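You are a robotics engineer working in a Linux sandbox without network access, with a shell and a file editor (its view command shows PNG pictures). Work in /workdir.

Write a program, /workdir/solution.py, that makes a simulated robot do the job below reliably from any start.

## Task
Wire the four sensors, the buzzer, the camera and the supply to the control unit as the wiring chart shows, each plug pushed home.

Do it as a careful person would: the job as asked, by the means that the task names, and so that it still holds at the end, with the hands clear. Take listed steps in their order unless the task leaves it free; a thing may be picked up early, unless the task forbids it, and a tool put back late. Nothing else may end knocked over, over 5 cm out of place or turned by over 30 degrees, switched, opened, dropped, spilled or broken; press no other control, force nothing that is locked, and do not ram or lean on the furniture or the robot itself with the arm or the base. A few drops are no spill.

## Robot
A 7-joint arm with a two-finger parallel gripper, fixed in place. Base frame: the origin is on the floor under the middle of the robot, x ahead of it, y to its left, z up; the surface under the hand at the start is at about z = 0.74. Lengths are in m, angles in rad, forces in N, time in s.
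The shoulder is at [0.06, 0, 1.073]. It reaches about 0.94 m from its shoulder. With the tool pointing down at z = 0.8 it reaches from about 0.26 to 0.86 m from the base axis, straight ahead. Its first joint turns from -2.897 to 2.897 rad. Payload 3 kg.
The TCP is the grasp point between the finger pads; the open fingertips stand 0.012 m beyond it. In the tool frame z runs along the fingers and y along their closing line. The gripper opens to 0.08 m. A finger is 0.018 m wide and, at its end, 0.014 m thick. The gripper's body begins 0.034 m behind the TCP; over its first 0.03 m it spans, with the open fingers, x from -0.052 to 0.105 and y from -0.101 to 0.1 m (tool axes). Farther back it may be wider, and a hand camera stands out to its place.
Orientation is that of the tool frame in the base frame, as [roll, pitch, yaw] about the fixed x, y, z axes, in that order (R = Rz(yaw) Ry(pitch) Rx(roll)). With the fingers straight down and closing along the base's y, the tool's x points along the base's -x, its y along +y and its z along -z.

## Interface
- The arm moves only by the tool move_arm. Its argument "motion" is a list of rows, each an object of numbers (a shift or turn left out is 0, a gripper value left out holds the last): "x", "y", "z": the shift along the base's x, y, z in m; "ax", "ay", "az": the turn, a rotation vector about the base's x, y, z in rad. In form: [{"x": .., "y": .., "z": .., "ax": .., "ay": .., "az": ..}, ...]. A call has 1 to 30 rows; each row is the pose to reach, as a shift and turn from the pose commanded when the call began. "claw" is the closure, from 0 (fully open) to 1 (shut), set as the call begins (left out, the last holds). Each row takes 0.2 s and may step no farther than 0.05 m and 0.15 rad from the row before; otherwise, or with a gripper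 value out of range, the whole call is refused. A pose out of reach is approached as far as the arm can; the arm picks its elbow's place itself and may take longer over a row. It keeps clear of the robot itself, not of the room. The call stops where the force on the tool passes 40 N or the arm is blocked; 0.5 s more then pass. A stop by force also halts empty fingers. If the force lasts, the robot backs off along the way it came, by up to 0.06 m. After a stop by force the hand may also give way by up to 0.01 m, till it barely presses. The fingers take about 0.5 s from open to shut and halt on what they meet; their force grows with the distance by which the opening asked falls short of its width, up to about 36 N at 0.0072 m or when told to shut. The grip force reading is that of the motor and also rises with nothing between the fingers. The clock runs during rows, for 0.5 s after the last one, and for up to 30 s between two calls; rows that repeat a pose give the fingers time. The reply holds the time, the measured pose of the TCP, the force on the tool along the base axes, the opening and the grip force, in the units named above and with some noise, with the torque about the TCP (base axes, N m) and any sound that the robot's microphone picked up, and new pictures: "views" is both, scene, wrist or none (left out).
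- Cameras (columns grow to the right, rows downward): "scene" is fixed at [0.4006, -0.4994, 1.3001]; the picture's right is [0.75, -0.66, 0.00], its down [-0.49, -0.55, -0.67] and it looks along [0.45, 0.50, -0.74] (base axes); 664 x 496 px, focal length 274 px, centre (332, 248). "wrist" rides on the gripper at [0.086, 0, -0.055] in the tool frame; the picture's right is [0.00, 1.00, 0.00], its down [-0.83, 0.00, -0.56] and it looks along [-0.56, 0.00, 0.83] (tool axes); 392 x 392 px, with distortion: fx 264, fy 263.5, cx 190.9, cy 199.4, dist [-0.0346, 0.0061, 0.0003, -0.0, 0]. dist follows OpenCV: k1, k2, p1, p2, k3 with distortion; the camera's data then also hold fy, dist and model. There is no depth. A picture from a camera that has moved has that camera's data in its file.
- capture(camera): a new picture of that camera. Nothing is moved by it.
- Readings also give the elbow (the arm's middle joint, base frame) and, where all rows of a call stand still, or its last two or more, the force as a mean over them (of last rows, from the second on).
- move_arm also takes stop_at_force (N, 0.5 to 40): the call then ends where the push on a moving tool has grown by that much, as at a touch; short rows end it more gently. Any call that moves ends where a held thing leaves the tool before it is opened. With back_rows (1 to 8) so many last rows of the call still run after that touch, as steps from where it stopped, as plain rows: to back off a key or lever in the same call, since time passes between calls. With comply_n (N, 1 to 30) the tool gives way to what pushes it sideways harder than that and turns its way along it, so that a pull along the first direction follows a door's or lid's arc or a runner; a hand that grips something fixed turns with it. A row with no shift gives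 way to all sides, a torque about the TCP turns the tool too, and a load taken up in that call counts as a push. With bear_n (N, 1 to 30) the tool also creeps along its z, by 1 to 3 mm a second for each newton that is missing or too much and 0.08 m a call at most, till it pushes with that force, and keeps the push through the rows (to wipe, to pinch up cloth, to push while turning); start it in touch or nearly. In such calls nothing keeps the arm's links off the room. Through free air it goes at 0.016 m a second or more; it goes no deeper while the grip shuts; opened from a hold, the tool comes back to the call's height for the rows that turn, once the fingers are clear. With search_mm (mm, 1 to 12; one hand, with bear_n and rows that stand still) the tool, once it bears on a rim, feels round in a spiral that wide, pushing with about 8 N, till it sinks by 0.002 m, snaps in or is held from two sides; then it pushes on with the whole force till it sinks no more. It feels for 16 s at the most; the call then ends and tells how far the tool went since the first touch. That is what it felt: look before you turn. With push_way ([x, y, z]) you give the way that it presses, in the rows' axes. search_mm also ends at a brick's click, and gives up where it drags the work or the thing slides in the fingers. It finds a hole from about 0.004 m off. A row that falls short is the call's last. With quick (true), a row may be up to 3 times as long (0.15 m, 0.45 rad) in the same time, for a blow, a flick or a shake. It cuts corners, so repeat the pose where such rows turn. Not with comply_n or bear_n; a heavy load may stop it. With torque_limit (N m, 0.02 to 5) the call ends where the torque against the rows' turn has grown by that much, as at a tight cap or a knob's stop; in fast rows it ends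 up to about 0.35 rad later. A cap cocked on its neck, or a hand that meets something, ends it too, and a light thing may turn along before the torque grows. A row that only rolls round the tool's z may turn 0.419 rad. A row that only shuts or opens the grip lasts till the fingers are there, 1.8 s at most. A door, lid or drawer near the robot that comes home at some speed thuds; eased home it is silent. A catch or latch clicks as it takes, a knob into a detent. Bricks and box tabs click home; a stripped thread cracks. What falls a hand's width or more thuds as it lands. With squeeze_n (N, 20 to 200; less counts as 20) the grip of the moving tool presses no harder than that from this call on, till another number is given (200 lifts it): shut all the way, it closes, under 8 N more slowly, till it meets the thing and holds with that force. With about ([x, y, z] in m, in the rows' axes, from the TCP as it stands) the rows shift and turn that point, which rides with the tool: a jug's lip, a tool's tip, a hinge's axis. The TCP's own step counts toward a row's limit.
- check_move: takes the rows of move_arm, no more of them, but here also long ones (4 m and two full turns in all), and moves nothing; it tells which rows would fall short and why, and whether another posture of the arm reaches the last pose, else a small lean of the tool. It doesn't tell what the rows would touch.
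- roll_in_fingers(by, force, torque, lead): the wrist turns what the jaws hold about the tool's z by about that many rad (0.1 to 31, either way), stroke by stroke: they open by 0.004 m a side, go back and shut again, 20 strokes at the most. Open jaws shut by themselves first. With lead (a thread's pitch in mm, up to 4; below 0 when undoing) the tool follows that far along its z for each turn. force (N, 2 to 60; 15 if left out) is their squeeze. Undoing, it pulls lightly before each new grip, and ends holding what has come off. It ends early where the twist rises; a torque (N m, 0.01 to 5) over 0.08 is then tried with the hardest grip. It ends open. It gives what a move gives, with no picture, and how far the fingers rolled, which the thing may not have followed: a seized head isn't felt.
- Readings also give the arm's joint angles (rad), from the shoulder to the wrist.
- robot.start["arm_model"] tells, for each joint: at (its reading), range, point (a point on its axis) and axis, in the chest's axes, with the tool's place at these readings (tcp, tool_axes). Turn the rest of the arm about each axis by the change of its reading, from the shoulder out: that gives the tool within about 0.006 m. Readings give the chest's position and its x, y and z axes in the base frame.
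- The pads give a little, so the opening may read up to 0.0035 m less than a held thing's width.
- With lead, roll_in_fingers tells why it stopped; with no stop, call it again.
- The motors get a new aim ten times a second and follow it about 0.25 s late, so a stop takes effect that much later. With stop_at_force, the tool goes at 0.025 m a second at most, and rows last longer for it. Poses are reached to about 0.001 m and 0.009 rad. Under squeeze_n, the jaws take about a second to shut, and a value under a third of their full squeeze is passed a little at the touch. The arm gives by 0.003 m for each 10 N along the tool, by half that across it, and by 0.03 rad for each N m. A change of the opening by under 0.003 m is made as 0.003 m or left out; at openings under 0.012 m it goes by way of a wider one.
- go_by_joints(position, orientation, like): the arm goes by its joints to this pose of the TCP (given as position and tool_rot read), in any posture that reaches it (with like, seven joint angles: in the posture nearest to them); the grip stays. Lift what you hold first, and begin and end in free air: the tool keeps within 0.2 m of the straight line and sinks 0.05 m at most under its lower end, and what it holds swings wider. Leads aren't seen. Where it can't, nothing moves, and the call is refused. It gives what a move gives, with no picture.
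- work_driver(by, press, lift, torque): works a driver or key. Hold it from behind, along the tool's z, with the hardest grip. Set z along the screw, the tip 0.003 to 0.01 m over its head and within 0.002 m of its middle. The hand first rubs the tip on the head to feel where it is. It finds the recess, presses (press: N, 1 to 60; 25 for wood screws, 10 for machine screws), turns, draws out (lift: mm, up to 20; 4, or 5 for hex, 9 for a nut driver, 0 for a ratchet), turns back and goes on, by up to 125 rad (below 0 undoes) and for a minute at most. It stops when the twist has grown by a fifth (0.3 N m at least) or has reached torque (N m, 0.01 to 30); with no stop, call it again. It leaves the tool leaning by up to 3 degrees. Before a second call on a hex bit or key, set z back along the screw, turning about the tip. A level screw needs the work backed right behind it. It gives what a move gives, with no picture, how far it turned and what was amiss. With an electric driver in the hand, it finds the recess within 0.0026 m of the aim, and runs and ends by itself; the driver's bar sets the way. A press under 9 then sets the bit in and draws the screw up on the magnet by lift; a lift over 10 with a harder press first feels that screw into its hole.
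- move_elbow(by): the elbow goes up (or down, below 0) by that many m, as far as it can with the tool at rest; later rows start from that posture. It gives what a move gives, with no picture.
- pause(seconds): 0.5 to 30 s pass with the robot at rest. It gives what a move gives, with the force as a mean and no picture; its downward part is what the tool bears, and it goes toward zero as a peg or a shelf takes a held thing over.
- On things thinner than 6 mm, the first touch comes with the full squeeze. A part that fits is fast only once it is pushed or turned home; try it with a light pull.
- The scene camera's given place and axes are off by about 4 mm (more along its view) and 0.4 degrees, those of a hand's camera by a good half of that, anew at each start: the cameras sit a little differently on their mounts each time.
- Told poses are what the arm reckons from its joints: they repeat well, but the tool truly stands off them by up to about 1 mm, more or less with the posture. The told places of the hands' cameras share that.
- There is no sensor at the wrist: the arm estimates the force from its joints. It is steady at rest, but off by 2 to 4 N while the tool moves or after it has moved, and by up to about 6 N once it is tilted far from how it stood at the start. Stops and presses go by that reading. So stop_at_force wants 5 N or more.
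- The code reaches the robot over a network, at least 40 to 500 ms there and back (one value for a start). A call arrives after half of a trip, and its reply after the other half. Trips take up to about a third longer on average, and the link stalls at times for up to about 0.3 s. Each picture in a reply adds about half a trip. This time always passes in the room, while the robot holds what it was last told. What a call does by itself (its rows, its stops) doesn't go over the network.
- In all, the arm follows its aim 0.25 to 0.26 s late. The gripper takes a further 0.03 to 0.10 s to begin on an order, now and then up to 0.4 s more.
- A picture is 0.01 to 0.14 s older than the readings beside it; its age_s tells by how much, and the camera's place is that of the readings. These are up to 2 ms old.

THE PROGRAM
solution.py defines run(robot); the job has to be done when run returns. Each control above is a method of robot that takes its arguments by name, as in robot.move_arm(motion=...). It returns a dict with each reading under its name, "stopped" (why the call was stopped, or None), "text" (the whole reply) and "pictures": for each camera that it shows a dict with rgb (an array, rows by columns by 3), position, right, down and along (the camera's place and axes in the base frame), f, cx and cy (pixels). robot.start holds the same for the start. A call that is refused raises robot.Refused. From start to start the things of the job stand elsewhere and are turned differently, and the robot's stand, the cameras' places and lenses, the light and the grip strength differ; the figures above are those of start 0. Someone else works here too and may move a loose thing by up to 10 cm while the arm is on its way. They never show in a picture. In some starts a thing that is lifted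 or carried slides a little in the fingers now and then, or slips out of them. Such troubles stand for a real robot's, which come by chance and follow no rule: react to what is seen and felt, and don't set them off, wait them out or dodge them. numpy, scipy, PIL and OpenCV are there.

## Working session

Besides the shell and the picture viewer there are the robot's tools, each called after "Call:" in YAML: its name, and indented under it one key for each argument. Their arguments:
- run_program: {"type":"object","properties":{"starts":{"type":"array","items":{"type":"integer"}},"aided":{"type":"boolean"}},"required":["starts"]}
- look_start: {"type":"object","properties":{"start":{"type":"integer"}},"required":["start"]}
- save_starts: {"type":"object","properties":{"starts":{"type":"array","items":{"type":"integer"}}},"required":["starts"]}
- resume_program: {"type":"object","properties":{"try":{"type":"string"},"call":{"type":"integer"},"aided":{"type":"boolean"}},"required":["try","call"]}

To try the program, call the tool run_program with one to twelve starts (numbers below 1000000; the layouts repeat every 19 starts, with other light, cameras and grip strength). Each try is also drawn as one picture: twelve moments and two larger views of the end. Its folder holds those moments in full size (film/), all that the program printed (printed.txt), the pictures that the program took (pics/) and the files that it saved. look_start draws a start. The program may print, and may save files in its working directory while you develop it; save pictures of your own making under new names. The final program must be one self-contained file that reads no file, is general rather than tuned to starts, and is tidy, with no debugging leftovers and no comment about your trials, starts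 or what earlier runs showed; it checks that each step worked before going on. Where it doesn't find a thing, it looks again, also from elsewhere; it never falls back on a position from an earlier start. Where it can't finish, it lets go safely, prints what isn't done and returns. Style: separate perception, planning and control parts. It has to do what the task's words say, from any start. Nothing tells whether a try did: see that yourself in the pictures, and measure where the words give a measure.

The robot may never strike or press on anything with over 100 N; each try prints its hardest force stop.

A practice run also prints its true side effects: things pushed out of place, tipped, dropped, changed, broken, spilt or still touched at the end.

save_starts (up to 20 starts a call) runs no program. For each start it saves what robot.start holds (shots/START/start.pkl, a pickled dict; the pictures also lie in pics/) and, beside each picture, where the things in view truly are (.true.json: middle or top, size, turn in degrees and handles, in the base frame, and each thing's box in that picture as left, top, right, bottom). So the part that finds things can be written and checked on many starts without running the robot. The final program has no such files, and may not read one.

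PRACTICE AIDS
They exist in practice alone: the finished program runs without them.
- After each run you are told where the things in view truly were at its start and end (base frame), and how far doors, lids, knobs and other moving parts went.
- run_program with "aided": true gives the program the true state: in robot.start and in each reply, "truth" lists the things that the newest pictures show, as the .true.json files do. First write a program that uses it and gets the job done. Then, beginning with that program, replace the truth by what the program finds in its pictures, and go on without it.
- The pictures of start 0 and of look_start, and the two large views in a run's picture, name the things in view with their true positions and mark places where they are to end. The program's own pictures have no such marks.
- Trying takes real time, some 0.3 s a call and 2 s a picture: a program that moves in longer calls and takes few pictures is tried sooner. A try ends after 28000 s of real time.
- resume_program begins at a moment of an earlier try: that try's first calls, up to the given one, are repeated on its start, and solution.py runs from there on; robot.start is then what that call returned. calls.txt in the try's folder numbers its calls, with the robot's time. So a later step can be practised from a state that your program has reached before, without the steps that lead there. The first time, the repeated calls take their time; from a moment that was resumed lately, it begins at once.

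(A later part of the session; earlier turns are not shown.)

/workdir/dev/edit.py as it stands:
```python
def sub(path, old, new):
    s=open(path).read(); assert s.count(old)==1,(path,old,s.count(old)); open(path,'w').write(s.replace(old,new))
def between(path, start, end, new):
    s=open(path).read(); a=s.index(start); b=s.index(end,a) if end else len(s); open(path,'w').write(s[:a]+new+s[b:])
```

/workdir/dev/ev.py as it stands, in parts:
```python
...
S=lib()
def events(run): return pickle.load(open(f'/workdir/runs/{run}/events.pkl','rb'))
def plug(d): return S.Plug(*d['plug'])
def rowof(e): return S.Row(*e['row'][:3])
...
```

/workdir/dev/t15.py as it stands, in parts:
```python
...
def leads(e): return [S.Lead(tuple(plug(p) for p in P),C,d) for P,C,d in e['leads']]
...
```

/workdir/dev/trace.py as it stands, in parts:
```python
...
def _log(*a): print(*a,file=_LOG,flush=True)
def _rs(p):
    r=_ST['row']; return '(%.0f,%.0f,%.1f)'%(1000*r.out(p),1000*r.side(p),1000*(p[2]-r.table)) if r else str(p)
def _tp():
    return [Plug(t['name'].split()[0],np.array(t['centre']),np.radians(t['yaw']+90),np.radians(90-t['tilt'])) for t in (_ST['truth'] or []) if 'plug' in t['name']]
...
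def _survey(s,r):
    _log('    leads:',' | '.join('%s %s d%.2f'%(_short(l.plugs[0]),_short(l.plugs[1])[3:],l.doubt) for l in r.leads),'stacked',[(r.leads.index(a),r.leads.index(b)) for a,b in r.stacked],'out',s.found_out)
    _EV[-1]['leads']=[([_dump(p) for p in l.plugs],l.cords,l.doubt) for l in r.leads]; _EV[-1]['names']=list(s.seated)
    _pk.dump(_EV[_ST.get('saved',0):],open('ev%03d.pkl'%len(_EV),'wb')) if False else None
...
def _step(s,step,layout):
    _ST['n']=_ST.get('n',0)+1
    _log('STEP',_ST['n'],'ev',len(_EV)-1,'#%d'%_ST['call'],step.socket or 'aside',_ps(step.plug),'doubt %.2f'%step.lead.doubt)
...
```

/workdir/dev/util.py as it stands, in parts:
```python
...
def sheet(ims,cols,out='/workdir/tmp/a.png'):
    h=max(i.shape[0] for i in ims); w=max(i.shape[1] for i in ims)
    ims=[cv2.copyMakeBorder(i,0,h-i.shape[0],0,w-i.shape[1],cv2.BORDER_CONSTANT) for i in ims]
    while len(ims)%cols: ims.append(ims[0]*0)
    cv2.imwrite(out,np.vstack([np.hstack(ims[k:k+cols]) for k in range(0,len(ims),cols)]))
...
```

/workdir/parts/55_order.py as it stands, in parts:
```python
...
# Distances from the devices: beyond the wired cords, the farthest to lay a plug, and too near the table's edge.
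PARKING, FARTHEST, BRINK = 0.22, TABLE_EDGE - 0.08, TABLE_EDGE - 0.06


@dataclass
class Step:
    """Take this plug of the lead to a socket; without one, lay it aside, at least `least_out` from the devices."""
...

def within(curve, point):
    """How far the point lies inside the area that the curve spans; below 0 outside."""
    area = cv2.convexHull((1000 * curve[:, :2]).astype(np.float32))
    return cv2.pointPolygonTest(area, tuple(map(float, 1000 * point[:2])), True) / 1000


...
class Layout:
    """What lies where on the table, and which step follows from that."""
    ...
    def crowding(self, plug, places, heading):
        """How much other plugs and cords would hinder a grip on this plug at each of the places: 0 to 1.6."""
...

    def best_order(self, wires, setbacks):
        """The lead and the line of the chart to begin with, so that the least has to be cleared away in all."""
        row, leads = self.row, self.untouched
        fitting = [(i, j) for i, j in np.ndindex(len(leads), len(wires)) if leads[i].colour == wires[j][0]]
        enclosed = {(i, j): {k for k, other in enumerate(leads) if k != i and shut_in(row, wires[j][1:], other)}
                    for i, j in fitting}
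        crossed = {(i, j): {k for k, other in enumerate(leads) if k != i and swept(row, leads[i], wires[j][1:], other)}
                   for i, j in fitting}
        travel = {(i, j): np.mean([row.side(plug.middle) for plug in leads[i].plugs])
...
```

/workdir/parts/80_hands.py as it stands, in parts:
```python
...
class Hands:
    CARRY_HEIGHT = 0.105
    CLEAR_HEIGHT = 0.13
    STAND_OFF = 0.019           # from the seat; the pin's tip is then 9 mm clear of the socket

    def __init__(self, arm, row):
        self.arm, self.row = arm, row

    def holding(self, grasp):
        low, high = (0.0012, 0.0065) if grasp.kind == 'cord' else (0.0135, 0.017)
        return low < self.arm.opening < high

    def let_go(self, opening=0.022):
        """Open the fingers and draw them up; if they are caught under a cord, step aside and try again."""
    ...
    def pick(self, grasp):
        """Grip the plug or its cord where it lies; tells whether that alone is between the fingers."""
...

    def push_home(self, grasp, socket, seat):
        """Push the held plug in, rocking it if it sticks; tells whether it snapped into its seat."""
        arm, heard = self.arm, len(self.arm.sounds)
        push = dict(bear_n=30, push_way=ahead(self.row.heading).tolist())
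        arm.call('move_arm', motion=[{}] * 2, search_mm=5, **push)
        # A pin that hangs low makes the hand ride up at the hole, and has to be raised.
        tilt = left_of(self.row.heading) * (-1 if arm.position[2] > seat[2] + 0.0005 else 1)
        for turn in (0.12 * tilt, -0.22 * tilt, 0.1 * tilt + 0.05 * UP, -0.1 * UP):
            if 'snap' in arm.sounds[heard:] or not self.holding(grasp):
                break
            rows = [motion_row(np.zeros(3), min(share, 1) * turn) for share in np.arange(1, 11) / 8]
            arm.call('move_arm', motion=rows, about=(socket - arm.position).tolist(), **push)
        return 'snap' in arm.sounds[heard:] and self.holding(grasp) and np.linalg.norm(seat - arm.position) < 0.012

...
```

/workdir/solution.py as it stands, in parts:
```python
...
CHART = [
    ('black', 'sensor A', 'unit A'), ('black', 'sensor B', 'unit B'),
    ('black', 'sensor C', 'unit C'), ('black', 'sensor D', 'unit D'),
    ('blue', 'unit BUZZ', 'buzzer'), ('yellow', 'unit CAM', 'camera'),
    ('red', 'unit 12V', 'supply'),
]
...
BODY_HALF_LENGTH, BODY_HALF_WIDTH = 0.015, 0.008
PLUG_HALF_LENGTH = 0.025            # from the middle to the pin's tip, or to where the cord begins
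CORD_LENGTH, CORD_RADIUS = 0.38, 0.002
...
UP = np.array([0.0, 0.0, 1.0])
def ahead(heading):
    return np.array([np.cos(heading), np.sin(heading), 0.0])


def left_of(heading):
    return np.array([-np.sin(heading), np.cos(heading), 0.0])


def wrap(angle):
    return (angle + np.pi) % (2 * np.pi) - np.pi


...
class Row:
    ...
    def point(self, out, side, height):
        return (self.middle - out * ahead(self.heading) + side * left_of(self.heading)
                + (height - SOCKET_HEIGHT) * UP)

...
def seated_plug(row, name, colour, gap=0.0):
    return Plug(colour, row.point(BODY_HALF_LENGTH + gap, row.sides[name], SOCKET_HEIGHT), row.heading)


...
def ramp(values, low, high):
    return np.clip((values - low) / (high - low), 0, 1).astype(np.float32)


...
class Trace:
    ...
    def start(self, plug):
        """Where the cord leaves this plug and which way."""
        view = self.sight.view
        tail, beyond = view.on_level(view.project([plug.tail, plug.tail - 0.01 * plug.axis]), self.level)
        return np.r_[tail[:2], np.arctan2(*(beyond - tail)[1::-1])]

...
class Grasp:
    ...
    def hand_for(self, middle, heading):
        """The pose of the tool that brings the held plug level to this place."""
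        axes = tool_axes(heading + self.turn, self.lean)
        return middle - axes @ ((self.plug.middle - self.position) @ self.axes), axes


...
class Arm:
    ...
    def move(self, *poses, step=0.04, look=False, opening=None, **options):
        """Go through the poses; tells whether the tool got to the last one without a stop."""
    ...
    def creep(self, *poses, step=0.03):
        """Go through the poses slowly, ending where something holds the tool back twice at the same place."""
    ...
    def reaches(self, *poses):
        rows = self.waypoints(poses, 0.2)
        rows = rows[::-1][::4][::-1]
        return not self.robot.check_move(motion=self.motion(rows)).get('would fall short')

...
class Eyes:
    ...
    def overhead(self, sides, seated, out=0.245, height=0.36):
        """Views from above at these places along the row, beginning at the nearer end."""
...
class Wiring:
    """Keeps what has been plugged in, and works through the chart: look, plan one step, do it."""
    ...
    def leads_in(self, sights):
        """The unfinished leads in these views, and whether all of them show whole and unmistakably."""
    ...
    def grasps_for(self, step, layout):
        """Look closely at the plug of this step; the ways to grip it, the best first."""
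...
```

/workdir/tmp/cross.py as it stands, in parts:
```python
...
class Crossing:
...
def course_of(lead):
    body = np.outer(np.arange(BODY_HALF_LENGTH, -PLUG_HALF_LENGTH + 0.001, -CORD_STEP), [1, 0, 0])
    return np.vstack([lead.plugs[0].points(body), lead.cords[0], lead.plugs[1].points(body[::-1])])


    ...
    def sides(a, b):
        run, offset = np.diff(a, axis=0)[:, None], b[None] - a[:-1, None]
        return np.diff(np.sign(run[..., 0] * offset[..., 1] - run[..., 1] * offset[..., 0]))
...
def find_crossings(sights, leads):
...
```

```bash
cd /workdir; python3 - <<'EOF'
import sys; sys.path.insert(0,'dev')
from edit import *
p='parts/55_order.py'
sub(p,'''def within(curve, point):''','''def laid_curve(row, socket, place):
    """Roughly how a lead lies from the middle of its loose plug at this place to its plug in this socket."""
    tail = row.point(BODY_HALF_LENGTH + PLUG_HALF_LENGTH, row.sides[socket], BODY_HALF_WIDTH)
    corners = tail - np.arange(0.03, 0.4, 0.01)[:, None, None] * ahead(row.heading)
    share = np.linspace(0, 1, 41)[:, None]
    curves = (1 - share) ** 2 * place + 2 * share * (1 - share) * corners + share ** 2 * tail
    lengths = np.linalg.norm(np.diff(curves, axis=1), axis=2).sum(1)
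    return curves[np.argmin(np.abs(lengths - CORD_LENGTH - PLUG_HALF_LENGTH))]


def within(curve, point):''')
sub(p,'''    def best_order(self''','''    def layings(self, lead, sockets):
        """Ways to lay the lead out from one of its sockets, as (cost, socket, curve), the best first."""
        row, ways = self.row, []
        rest = Layout(row, [other for other in self.leads if other is not lead], self.seated, set())
        plugs = np.array([np.full(3, 9.0), *[plug.middle for plug in rest.loose]])
        for (socket, second), out, gap in itertools.product(itertools.permutations(sockets), np.arange(0.09, 0.21, 0.02),
                                                            np.arange(0.2, 0.37, 0.02)):
            side = row.sides[socket] + np.copysign(gap, row.sides[second] - row.sides[socket])
            place = row.point(out, side, BODY_HALF_WIDTH)
            curve = laid_curve(row, socket, place)
            heading = np.arctan2(*(curve[0] - curve[1])[1::-1])
            covered = ramp(np.linalg.norm(curve[:, None] - plugs, axis=2).min(0), 0.045, 0.02).sum()
            under_cords = sum(ramp(abs(side - row.side(plug.middle)), 0.07, 0.03) for plug in self.seated.values())
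            cost = (2.5 * rest.crowding(None, place, heading)[0] + 0.7 * covered + under_cords * ramp(out, 0.16, 0.09)
                    + 10 * abs(np.linalg.norm(place - curve[-1]) - 0.31) + 3 * abs(out - 0.13)
                    + 30 * max(abs(side) - 0.37, 0) + 30 * max(np.linalg.norm(place[:2]) - FARTHEST_HANG, 0))
            ways.append((cost, socket, curve))
        return sorted(ways, key=lambda way: way[0])

    def best_order(self''')
sub(p,'''TABLE_EDGE - 0.06
''','''TABLE_EDGE - 0.06
FARTHEST_HANG = 0.7         # from the robot's axis, to hold a lead up by one plug
''')
p='parts/80_hands.py'
sub(p,'''    def push_home(self''','''    def hanging_pose(self, grasp, point, heading, clearance):
        """The pose of the tool at which the held lead hangs down to so far above this point."""
        top = np.r_[point[:2], self.row.table + self.HANG_LENGTH + clearance] + self.HANG_OFFSET * ahead(heading)
        return grasp.hand_for(top, heading)

    def lift_clear(self, grasp, point, shake):
        """Draw the whole lead up over this point; a shake throws off a cord that has caught on its lower plug."""
        arm = self.arm
        top, axes = self.hanging_pose(grasp, point, grasp.plug.heading, 0.1)
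        if not arm.creep((arm.position + 0.03 * UP, arm.axes), (top - 0.35 * UP, axes), (top, axes)):
            return False
        if shake:
            arm.robot.capture(camera='scene')
            for way in (left_of(self.row.heading), ahead(self.row.heading)):
                arm.move(*[(top - 0.02 * UP + swing * way, axes) for swing in (0.03, -0.03, 0.03, -0.03, 0)], step=0.048)
                arm.robot.capture(camera='scene')
        return self.holding(grasp)

    def laying_path(self, grasp, curve):
        """The poses that set the hanging lead down along this curve, its lower plug first."""
        run = np.diff(curve, axis=0)
        headings = np.arctan2(run[:, 1], run[:, 0])
        facings = self.row.heading + np.clip(wrap(headings - self.row.heading), -1.3, 1.3)
        aloft = np.cumsum(np.linalg.norm(run, axis=1)[::-1])[::-1] + PLUG_HALF_LENGTH
        tip = curve[0] - 0.02 * ahead(headings[0])
        poses = [self.hanging_pose(grasp, tip, facings[0], clearance) for clearance in (0.08, 0.0)]
        for k in np.flatnonzero(aloft > 0.11)[::4]:
            poses.append(grasp.hand_for(curve[k] + aloft[k] * (0.42 * ahead(headings[k]) + 0.82 * UP), facings[k]))
        return poses

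    def push_home(self''')
sub(p,'''clear of the socket
''','''clear of the socket
    HANG_LENGTH, HANG_OFFSET = 0.405, 0.06      # of a hanging lead's lower end, below and behind the held plug
''')
EOF
cat > tmp/exp2.py <<'EOF'

def _work(self):
    arm,row,hands=self.arm,self.row,self.hands
    def look():
        sights=self.eyes.overhead([-0.27,-0.09,0.09,0.27],list(self.seated.values())); leads,clear=self.leads_in(sights)
        lay=Layout(row,leads,self.seated,set()); _survey(self,lay); return lay,find_crossings(sights,leads)
    rng=np.random.default_rng(int(arm.robot.start['pictures']['wrist']['rgb'].sum()))
    for rnd in range(2):
        lay,X=look()
        cover=lambda a,b:sum(c.sign for c in X if c.upper is a and c.lower is b)
        A=[a for a,b in itertools.permutations(lay.untouched,2) if cover(a,b) and cover(b,a)]
        _log('CLASPS',len(A))
        if not A and rnd: return ['experiment']
        A=A or lay.untouched
        a=A[rng.integers(len(A))]; n=len(course_of(a))
        opts=sorted((min([(c.along[a] if k==0 else n-c.along[a],c.along[a]) for c in X if c.lower is a],default=(n,n//2)),k) for k in (0,1))
        var=int(rng.integers(2)); (free,at),k=opts[var]
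        _log('VARIANT',['under-first','over-first'][var],a.colour,free)
        wires=[w[1:] for w in CHART if w[0]==a.colour and not set(w[1:])&set(self.seated)]
        ways=sorted([w for s in wires for w in lay.layings(a,s)],key=lambda w:w[0])
        step=Step(a,a.plugs[k]); _step(self,step,lay)
        G=[g for g in self.grasps_for(step,lay) if g.kind=='plug'][::20][:6]
        if not G: return ['no grasp']
        for cost,socket,curve in ways:
            if arm.reaches(hands.laying_path(G[0],curve)[0]): break
        _log('LAYING',socket,'%.1f'%cost,_rs(curve[0]))
        _EV[-1]['notes'].append(('curve',curve))
        ok=False
        for g in G:
            if arm.reaches((g.position,g.axes)) and hands.pick(g): ok=True; break
        if not ok: return ['no grasp']
        x=course_of(a)[at]; x=row.point(min(row.out(x),0.24),row.side(x),0)
        r=hands.lift_clear(g,x,True); _log('LIFTED',r)
        path=hands.laying_path(g,curve)
        arm.creep(*path[:2]); r=arm.robot.capture(camera='scene')
        _log('TOUCH',[(_rs(t.middle),round(np.degrees(t.pitch))) for t in _tp() if t.colour==a.colour and t.middle[2]>row.table+0.013],'tip',_rs(curve[0]))
        seat,axes=g.hand_for(seated_plug(row,socket,a.colour).middle,row.heading); ready=seat-hands.STAND_OFF*ahead(row.heading)
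        r=arm.creep(*path[2:],(np.r_[ready[:2],row.table+0.085],axes),(ready,axes)); arm.move((ready,axes))
        if r and hands.push_home(g,row.socket(socket),seat): self.seated[socket]=seated_plug(row,socket,a.colour); _log('SEATED')
        hands.let_go()
    look()
    return ['experiment']
Wiring.work=_work
EOF
cat parts/*.py tmp/cross.py dev/trace.py tmp/exp2.py > solution.py; python3 -m py_compile solution.py
cat > dev/t17.py <<'EOF'
import sys,time; sys.path.insert(0,'/workdir/dev')
from ev import *; from sv import top; from t15 import leads
ims=[]
for a in sys.argv[1:]:
    run,k=a.split(':'); e=events(run)[int(k)]; row=rowof(e); L=leads(e); seated={n:plug(d) for n,d in zip(e['names'],e['seated'])}
    lay=S.Layout(row,L,seated,set()); im,px=top(e,0.0011/0.68); t0=time.process_time()
    for l in L[:1]+L[-1:]:
        w=[w[1:] for w in S.CHART if w[0]==l.colour and not set(w[1:])&set(seated)][0]
        c,s,curve=lay.layings(l,w)[0]; cv2.polylines(im,[px(curve)],False,(255,0,255),2); print(s,round(c,2),time.process_time()-t0)
    ims.append(im)
sheet(ims,3)
EOF
python3 dev/t17.py 014_start12:33 014_start35:51 014_start47:15
```

```text
unit B 0.23 0.03827431999999997
supply 1.39 0.07414142999999995
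sensor D 0.54 0.036742280000000016
supply 0.73 0.07235541000000001
sensor A 1.18 0.04559650000000004
supply 1.95 0.09051363000000001
```

View /workdir/tmp/a.png

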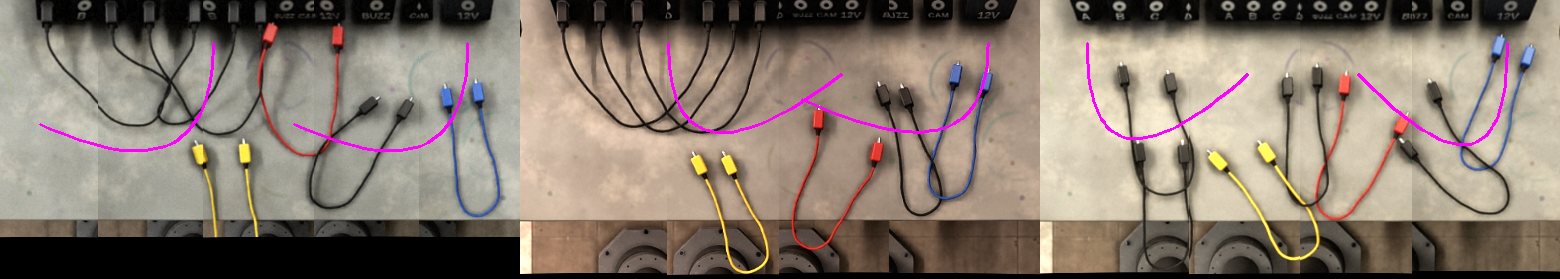

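```bash
cd /workdir; wc -l parts/*.py tmp/cross.py tmp/exp2.py dev/trace.py; cat dev/build.sh; cat parts/00_head.py; cat parts/55_order.py
```

```text
   59 parts/00_head.py
   48 parts/10_camera.py
  137 parts/20_row.py
  229 parts/30_plugs.py
  174 parts/40_cords.py
  132 parts/50_grasp.py
  282 parts/55_order.py
  122 parts/60_arm.py
   65 parts/70_eyes.py
  143 parts/80_hands.py
  151 parts/90_job.py
   49 tmp/cross.py
   43 tmp/exp2.py
   80 dev/trace.py
 1714 total
cd /workdir; if [ "$1" = final ]; then cat parts/*.py > solution.py; else cat parts/*.py dev/trace.py > solution.py; fi; python3 -m py_compile solution.py && wc -l solution.py
"""Wire a parking aid: seven leads, fourteen plugs, each pushed home.

Perception finds the row of sockets, the plugs and the run of the cords in the
pictures of the hand camera. Planning chooses the next lead, its plug and the
grip. Control moves the arm and checks each step by sight, feel and sound.
"""
import functools
import itertools
import re
from dataclasses import dataclass, field, replace

import cv2
import numpy as np
from scipy import ndimage, optimize
from scipy.spatial.transform import Rotation

# ---------------------------------------------------------------------------
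# The job and the shapes of its parts (m)
# ---------------------------------------------------------------------------

# The sockets as they stand in their row, with their spacing to the left of its middle.
SOCKETS = {
    'sensor A': 0.345, 'sensor B': 0.290, 'sensor C': 0.235, 'sensor D': 0.180,
    'unit A': 0.114, 'unit B': 0.076, 'unit C': 0.038, 'unit D': 0.0,
    'unit BUZZ': -0.038, 'unit CAM': -0.076, 'unit 12V': -0.114,
    'buzzer': -0.187, 'camera': -0.257, 'supply': -0.336,
}
# The wiring chart: the colour of the lead, its left socket and its right socket.
CHART = [
    ('black', 'sensor A', 'unit A'), ('black', 'sensor B', 'unit B'),
    ('black', 'sensor C', 'unit C'), ('black', 'sensor D', 'unit D'),
    ('blue', 'unit BUZZ', 'buzzer'), ('yellow', 'unit CAM', 'camera'),
    ('red', 'unit 12V', 'supply'),
]
TABLE_Z = 0.74
TABLE_EDGE = 0.32                   # from the front of the devices
SOCKET_HEIGHT = 0.034
RING_INNER, RING_OUTER = 0.0032, 0.0096
DEVICE_HEIGHT = 0.056
BODY_HALF_LENGTH, BODY_HALF_WIDTH = 0.015, 0.008
PLUG_HALF_LENGTH = 0.025            # from the middle to the pin's tip, or to where the cord begins
CORD_LENGTH, CORD_RADIUS = 0.38, 0.002
CAMERA_IN_TOOL = np.array([0.086, 0.0, -0.055])
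FINGER_HALF_WIDTH, FINGER_THICKNESS, FINGER_TIP = 0.009, 0.014, 0.012
COLOURS = ('black', 'blue', 'yellow', 'red')
UP = np.array([0.0, 0.0, 1.0])


def ahead(heading):
    return np.array([np.cos(heading), np.sin(heading), 0.0])


def left_of(heading):
    return np.array([-np.sin(heading), np.cos(heading), 0.0])


def wrap(angle):
    return (angle + np.pi) % (2 * np.pi) - np.pi



# ---------------------------------------------------------------------------
# Planning: the order of the work
# ---------------------------------------------------------------------------

# Distances from the devices: beyond the wired cords, the farthest to lay a plug, and too near the table's edge.
PARKING, FARTHEST, BRINK = 0.22, TABLE_EDGE - 0.08, TABLE_EDGE - 0.06
FARTHEST_HANG = 0.7         # from the robot's axis, to hold a lead up by one plug


@dataclass
class Step:
    """Take this plug of the lead to a socket; without one, lay it aside, at least `least_out` from the devices."""
    lead: Lead
    plug: Plug
    socket: str = None
    least_out: float = 0.1


def wired_curve(row, sockets):
    """Roughly how the cord between two sockets will lie."""
    left, right = (row.sides[name] for name in sockets)
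    depth = np.sqrt(max((CORD_LENGTH / 2) ** 2 - (0.6 * (left - right)) ** 2, 0.002))
    angle = np.linspace(0, np.pi, 60)[:, None]
    return row.point(0.035 + depth * np.sin(angle), (left + right + (left - right) * np.cos(angle)) / 2, CORD_RADIUS)


def laid_curve(row, socket, place):
    """Roughly how a lead lies from the middle of its loose plug at this place to its plug in this socket."""
    tail = row.point(BODY_HALF_LENGTH + PLUG_HALF_LENGTH, row.sides[socket], BODY_HALF_WIDTH)
    corners = tail - np.arange(0.03, 0.4, 0.01)[:, None, None] * ahead(row.heading)
    share = np.linspace(0, 1, 41)[:, None]
    curves = (1 - share) ** 2 * place + 2 * share * (1 - share) * corners + share ** 2 * tail
    lengths = np.linalg.norm(np.diff(curves, axis=1), axis=2).sum(1)
    return curves[np.argmin(np.abs(lengths - CORD_LENGTH - PLUG_HALF_LENGTH))]


def within(curve, point):
    """How far the point lies inside the area that the curve spans; below 0 outside."""
    area = cv2.convexHull((1000 * curve[:, :2]).astype(np.float32))
    return cv2.pointPolygonTest(area, tuple(map(float, 1000 * point[:2])), True) / 1000


def shut_in(row, sockets, other):
    """Those plugs of the other lead that the cord between these sockets would lie on or around."""
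    loop = np.vstack([wired_curve(row, sockets), *map(row.socket, sockets)])
    return [plug for plug in other.plugs if row.out(plug.middle) < PARKING - 0.013 and within(loop, plug.middle) > -0.028]


def swept(row, lead, sockets, other):
    """Those plugs of the other lead that this lead's cord would be drawn over on its way to these sockets."""
    area = np.vstack([wired_curve(row, sockets), *map(row.socket, sockets), *[plug.middle for plug in lead.plugs]])
    return [plug for plug in other.plugs if row.out(plug.middle) < PARKING - 0.06 and within(area, plug.middle) > -0.03]


def passes_over(plug, place, lead):
    """Whether the plug, on its way to this place, passes over its partner or the partner's end of the cord."""
    partner = lead.partner_of(plug)
    strand = np.vstack([partner.middle + 0.1 * partner.axis, lead.cord_of(partner)[:30]])
    return len(crossings(np.array([plug.middle, place]), strand)) > 0


def bend(cord, shifts, stages=7):
    """How a springy cord lies as the plug at its first end makes each shift: shifts by stages by points by 2."""
    run = np.diff(cord[::2, :2], axis=0)
    length = np.linalg.norm(run, axis=1).mean()
    modes = np.array([np.sin(k * np.linspace(0, np.pi, len(run))) / k for k in (1, 2, 3, 4)])
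    headings = [np.tile(np.arctan2(run[:, 1], run[:, 0]), (len(shifts), 1))]
    for _ in range(stages):     # the least bending that leaves the far end nearly where it is
        effect = length * np.stack([-np.sin(headings[-1]), np.cos(headings[-1])], 1) @ modes.T
        pull = np.linalg.solve(effect @ effect.transpose(0, 2, 1) + 7e-4 * np.eye(2), -shifts[:, :2, None] / stages)
        headings.append(headings[-1] + (pull * effect).sum(1) @ modes)
    headings = np.stack(headings, 1)
    return (cord[0, :2] + np.linspace(0, 1, stages + 1)[:, None, None] * shifts[:, None, None, :2]
            + length * np.cumsum(np.stack([np.cos(headings), np.sin(headings)], -1), axis=2))


def shoves(row, shapes, points):
    """How far a cord that goes through these shapes shoves each point, in all and outward: shifts by points."""
    along = (shapes[:, :-1, 4:] - shapes[:, :-1, 2:-2])[:, :, ::2] / (4 * CORD_STEP)
    shapes = shapes[:, :, 3:-1:2]
    moves = np.diff(shapes, axis=1)
    moves -= along * (along * moves).sum(-1, keepdims=True)
    to_come = np.cumsum(moves[:, ::-1], axis=1)[:, ::-1].reshape(len(shapes), -1, 2)
    offsets = points[:, :2] - shapes[:, :-1].reshape(len(shapes), -1, 1, 2)
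    far = np.linalg.norm(to_come, axis=-1, keepdims=True)
    met = ((offsets ** 2).sum(-1) < 0.02 ** 2) & (np.einsum('skpd,skd->skp', offsets, to_come) > -0.005 * far)
    return (met * far).max(1), (met * (to_come @ -ahead(row.heading)[:2])[..., None]).max(1)


def fall_risk(out):
    return 8 * ramp(out, BRINK, TABLE_EDGE - 0.01)


def from_left_to_right(row, lead):
    """The lead's plugs in the order in which they can go into their sockets without twisting the cord."""
    def turning(cord):
        run = np.diff(cord, axis=0)
        return wrap(np.diff(np.arctan2(run[:, 1], run[:, 0]))).sum()

    cord = np.vstack([lead.plugs[0].middle, lead.cords[0], lead.plugs[1].middle])
    turn = (turning(lead.cords[0]) - turning(lead.cords[1])) / 2
    if abs(turn) > np.pi / 2 and not len(crossings(cord[:len(cord) // 2 - 1], cord[len(cord) // 2 + 1:])):
        return lead.plugs if turn > 0 else lead.plugs[::-1]
    facing = np.arctan2(*(sum(plug.axis for plug in lead.plugs) + 0.5 * ahead(row.heading))[1::-1])
    return sorted(lead.plugs, key=lambda plug: -plug.middle @ left_of(facing))


class Layout:
    """What lies where on the table, and which step follows from that."""

    def __init__(self, row, leads, seated, stacked):
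        """`seated` gives the plug in each filled socket; `stacked` holds pairs of an upper and a lower lead."""
        self.row, self.leads, self.seated, self.stacked = row, leads, seated, stacked
        self.untouched = [lead for lead in leads if lead.plugs[0] not in seated.values()]
        self.loose = [plug for lead in leads for plug in lead.plugs if plug.score > 0 and plug not in seated.values()]
        self.loops = [wired_curve(row, names) for _, *names in CHART if all(name in seated for name in names)]

    def crowding(self, plug, places, heading):
        """How much other plugs and cords would hinder a grip on this plug at each of the places: 0 to 1.6."""
        def nearness(curves, near, far):
            offset = np.vstack([np.ones((1, 3)) * 9, *curves]) - np.reshape(places, (-1, 1, 3))
            gaps = np.hypot(np.maximum(np.abs(offset @ ahead(heading) + 0.003) - 0.02, 0), offset @ left_of(heading))
            return ramp(gaps.min(1), far, near)

        bodies = [other.points([[-0.012, 0, 0], [0, 0, 0], [0.012, 0, 0]]) for other in self.loose if other is not plug]
        cords = [lead.cord_of(plug)[len(lead.cord_of(plug)) * 2 // 3:] if plug in lead.plugs else lead.cords[0]
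                 for lead in self.leads]
        return nearness(bodies, 0.025, 0.045) + 0.6 * nearness(cords + self.loops, 0.012, 0.035)

    def hindrance(self, plug):
        return float(self.crowding(plug, plug.middle, plug.heading)[0]) + 3 * (plug.score == 0)

    def upset(self, step, places):
        """For each place, what the plug's cord would shove on the way, and how it might be shoved off there later."""
        row, costs = self.row, np.zeros(len(places))
        cord, partner = step.lead.cord_of(step.plug), step.lead.partner_of(step.plug)
        shapes = bend(cord, places - step.plug.middle)
        ends, follows = np.array([1, 4, 7, 10, 13]), np.array([1, 1, 0.9, 0.7, 0.5, 0.3])
        laid = np.concatenate([places[:, None, :2], shapes[:, -1, ends]], axis=1)
        for other in [lead for lead in self.untouched if lead is not step.lead]:
            under = [] if (step.lead, other) in self.stacked else crossings(cord[:2 * shapes.shape[2]:2], other.cords[0])
            carried = 0.8 * np.max(row.out(shapes[:, -1, under]) - row.out(shapes[:, 0, under]), axis=1, initial=0)
            for plug in other.plugs:
                far, outward = shoves(row, shapes, np.vstack([plug.middle, other.cord_of(plug)[2 * ends]]))
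                out = row.out(plug.middle)
                costs += 15 * (far * follows ** 2).max(1) + 4 * carried
                costs += fall_risk(out + np.maximum((outward * follows).max(1), carried)) - fall_risk(out)
            to_park = min(row.out(plug.middle) for plug in other.plugs) - PARKING
            if to_park < -0.04:
                later = other.cords[0][1::2, :2] + np.linspace(0, to_park, 12)[:, None, None] * ahead(row.heading)[:2]
                outward = shoves(row, later[None], laid.reshape(-1, 2))[1].reshape(len(places), -1)
                costs += 0.3 * fall_risk(row.out(places) + (outward * follows).max(1))
                costs += [len(crossings(np.array([place, partner.middle]), other.cords[0])) > 0 for place in places]
        return costs

    def free_places(self, step, heading):
        """Places to lay the plug aside and their costs, the best first: free, near, and with little upset."""
        row, plug = self.row, step.plug
        outs, sides = lattice(np.arange(0.1, FARTHEST + 0.001, 0.01), row.side(plug.middle) + np.arange(-0.14, 0.141, 0.01)).T
        places = row.point(outs[:, None], sides[:, None], BODY_HALF_WIDTH)
        shifts = places - plug.middle
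        distances = np.linalg.norm(shifts, axis=1)
        short = step.least_out - outs
        costs = (2.5 * self.crowding(plug, places, heading) + self.upset(step, places)
                 + 5 * distances + 10 * np.abs(shifts @ left_of(plug.heading)) + 3 * (distances < 0.03)
                 + (short > 0.001) * (3 + 15 * short + 10 * (outs < row.out(plug.middle) + 0.03))
                 + 30 * np.maximum(np.abs(sides) - 0.37, 0)
                 + 100 * np.maximum(NEAREST_REACH + 0.02 - np.linalg.norm(places[:, :2], axis=1), 0)
                 + 50 * np.maximum(np.linalg.norm(places - step.lead.partner_of(plug).tail, axis=1) - 0.32, 0))
        costs += [2 * passes_over(plug, place, step.lead) + sum(within(loop, place) > 0 for loop in self.loops)
                  for place in places]
        order = np.argsort(costs)
        return places[order], costs[order]

    def layings(self, lead, sockets):
        """Ways to lay the lead out from one of its sockets, as (cost, socket, curve), the best first."""
        row, ways = self.row, []
        rest = Layout(row, [other for other in self.leads if other is not lead], self.seated, set())
        plugs = np.array([np.full(3, 9.0), *[plug.middle for plug in rest.loose]])
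        for (socket, second), out, gap in itertools.product(itertools.permutations(sockets), np.arange(0.09, 0.21, 0.02),
                                                            np.arange(0.2, 0.37, 0.02)):
            side = row.sides[socket] + np.copysign(gap, row.sides[second] - row.sides[socket])
            place = row.point(out, side, BODY_HALF_WIDTH)
            curve = laid_curve(row, socket, place)
            heading = np.arctan2(*(curve[0] - curve[1])[1::-1])
            covered = ramp(np.linalg.norm(curve[:, None] - plugs, axis=2).min(0), 0.045, 0.02).sum()
            under_cords = sum(ramp(abs(side - row.side(plug.middle)), 0.07, 0.03) for plug in self.seated.values())
            cost = (2.5 * rest.crowding(None, place, heading)[0] + 0.7 * covered + under_cords * ramp(out, 0.16, 0.09)
                    + 10 * abs(np.linalg.norm(place - curve[-1]) - 0.31) + 3 * abs(out - 0.13)
                    + 30 * max(abs(side) - 0.37, 0) + 30 * max(np.linalg.norm(place[:2]) - FARTHEST_HANG, 0))
            ways.append((cost, socket, curve))
        return sorted(ways, key=lambda way: way[0])

    def best_order(self, wires, setbacks):
        """The lead and the line of the chart to begin with, so that the least has to be cleared away in all."""
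        row, leads = self.row, self.untouched
        fitting = [(i, j) for i, j in np.ndindex(len(leads), len(wires)) if leads[i].colour == wires[j][0]]
        enclosed = {(i, j): {k for k, other in enumerate(leads) if k != i and shut_in(row, wires[j][1:], other)}
                    for i, j in fitting}
        crossed = {(i, j): {k for k, other in enumerate(leads) if k != i and swept(row, leads[i], wires[j][1:], other)}
                   for i, j in fitting}
        travel = {(i, j): np.mean([row.side(plug.middle) for plug in leads[i].plugs])
                  - np.mean([row.sides[name] for name in wires[j][1:]]) for i, j in fitting}
        effort = [sum(0.5 + 0.5 * self.hindrance(plug) + 3 * (PARKING - row.out(plug.middle))
                      for plug in lead.plugs if row.out(plug.middle) < PARKING - 0.013) for lead in leads]
        above = [{k for k, other in enumerate(leads) if (other, lead) in self.stacked} for lead in leads]
        trouble = [sum(0.5 * self.hindrance(plug) + setbacks(plug) for plug in lead.plugs) + lead.doubt for lead in leads]

        @functools.lru_cache(None)
        def finish(open_leads, open_wires, cleared):
            ways = []
            for i, j in fitting:
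                if i in open_leads and j in open_wires:
                    covered = {k for k in open_leads if above[k] & open_leads}
                    clear = ((enclosed[i, j] | (crossed[i, j] - covered)) & open_leads) - cleared
                    cost = (sum(effort[k] + 2 * (k in covered) for k in clear)
                            + 0.7 * len((crossed[i, j] & covered) - clear - cleared)
                            + 2 * len(above[i] & open_leads) + 15 * travel[i, j] ** 2
                            + trouble[i] * (len(open_leads) == len(leads)))
                    rest = open_leads - {i}
                    ways.append((cost + finish(rest, open_wires - {j}, (cleared | clear) & rest)[0], (i, j)))
            return min(ways, default=(0.0, None))

        i, j = finish(frozenset(range(len(leads))), frozenset(range(len(wires))), frozenset())[1]
        return leads[i], wires[j][1:]

    def first_plug(self, lead, sockets, setbacks):
        """The left plug belongs in the left socket; that one goes first which need not pass over its partner."""
        plugs = from_left_to_right(self.row, lead)

        def cost(k):
            partner, socket = plugs[1 - k], self.row.socket(sockets[k])
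            lead_by = (1 - 2 * k) * (self.row.side(socket) - self.row.side(partner.middle))
            return (60 * max(0.045 - lead_by, 0) + 2 * passes_over(plugs[k], socket, lead)
                    + 5 * np.linalg.norm(partner.tail - socket) + 0.5 * self.hindrance(plugs[k]) + 0.5 * setbacks(plugs[k]))

        k = min((0, 1), key=cost)
        return Step(lead, plugs[k], sockets[k])

    def clearing(self, lead, sockets, setbacks):
        """The step that gets a plug of another lead out of this lead's way, if one is in it."""
        row, options = self.row, []
        for other in [other for other in self.untouched if other is not lead]:
            covered = any((upper, other) in self.stacked for upper in self.untouched)
            needed = shut_in(row, sockets, other)
            helpful = swept(row, lead, sockets, other) if lead in self.untouched and not covered else []
            plugs = [plug for plug in other.plugs if plug in needed + helpful]
            inner, outer = sorted(other.plugs, key=lambda plug: row.out(plug.middle))
            if outer in plugs and row.out(outer.middle) - row.out(inner.middle) > 0.06 and setbacks(inner) < 2:
                plugs = [inner]     # else the cord would draw the outer plug back
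            for plug in plugs:
                step = Step(other, plug, least_out=PARKING)
                cost = self.free_places(step, plug.heading)[1][0] + self.hindrance(plug) + setbacks(plug)
                if setbacks(plug) < 4 and (needed or cost < 4):
                    options.append((cost + 2 * covered - 8 * row.out(plug.middle), step))
        return min(options, key=lambda option: option[0])[1] if options else None

    def rescue(self, setbacks):
        """The step that draws a plug back from the table's edge, if one might slide off."""
        steps = [Step(lead, plug, least_out=PARKING - 0.01) for lead in self.untouched for plug in lead.plugs
                 if self.row.out(plug.middle) > BRINK and plug.score > 0 and setbacks(plug) < 3]
        return max(steps, key=lambda step: self.row.out(step.plug.middle), default=None)

    def next_step(self, setbacks, may_clear):
        """`setbacks` tells for a plug how often the work on it has failed where it lies."""
        steps = [(Step(lead, lead.plugs[1], names[names[0] in self.seated]), names)
                 for lead in self.leads for _, *names in CHART if lead.plugs[0] in map(self.seated.get, names)]
        if not steps and self.untouched:
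            wires = [wire for wire in CHART if not any(name in self.seated for name in wire[1:])]
            lead, names = self.best_order(wires, setbacks)
            steps = [(self.first_plug(lead, names, setbacks), names)]
        if not steps:
            return None
        step, names = min(steps, key=lambda option: setbacks(option[0].plug))
        if not may_clear:
            return step
        rescue, clearing = self.rescue(setbacks), self.clearing(step.lead, names, setbacks)
        if rescue and (clearing or rescue.plug is not step.plug):
            return rescue
        return clearing or step
```

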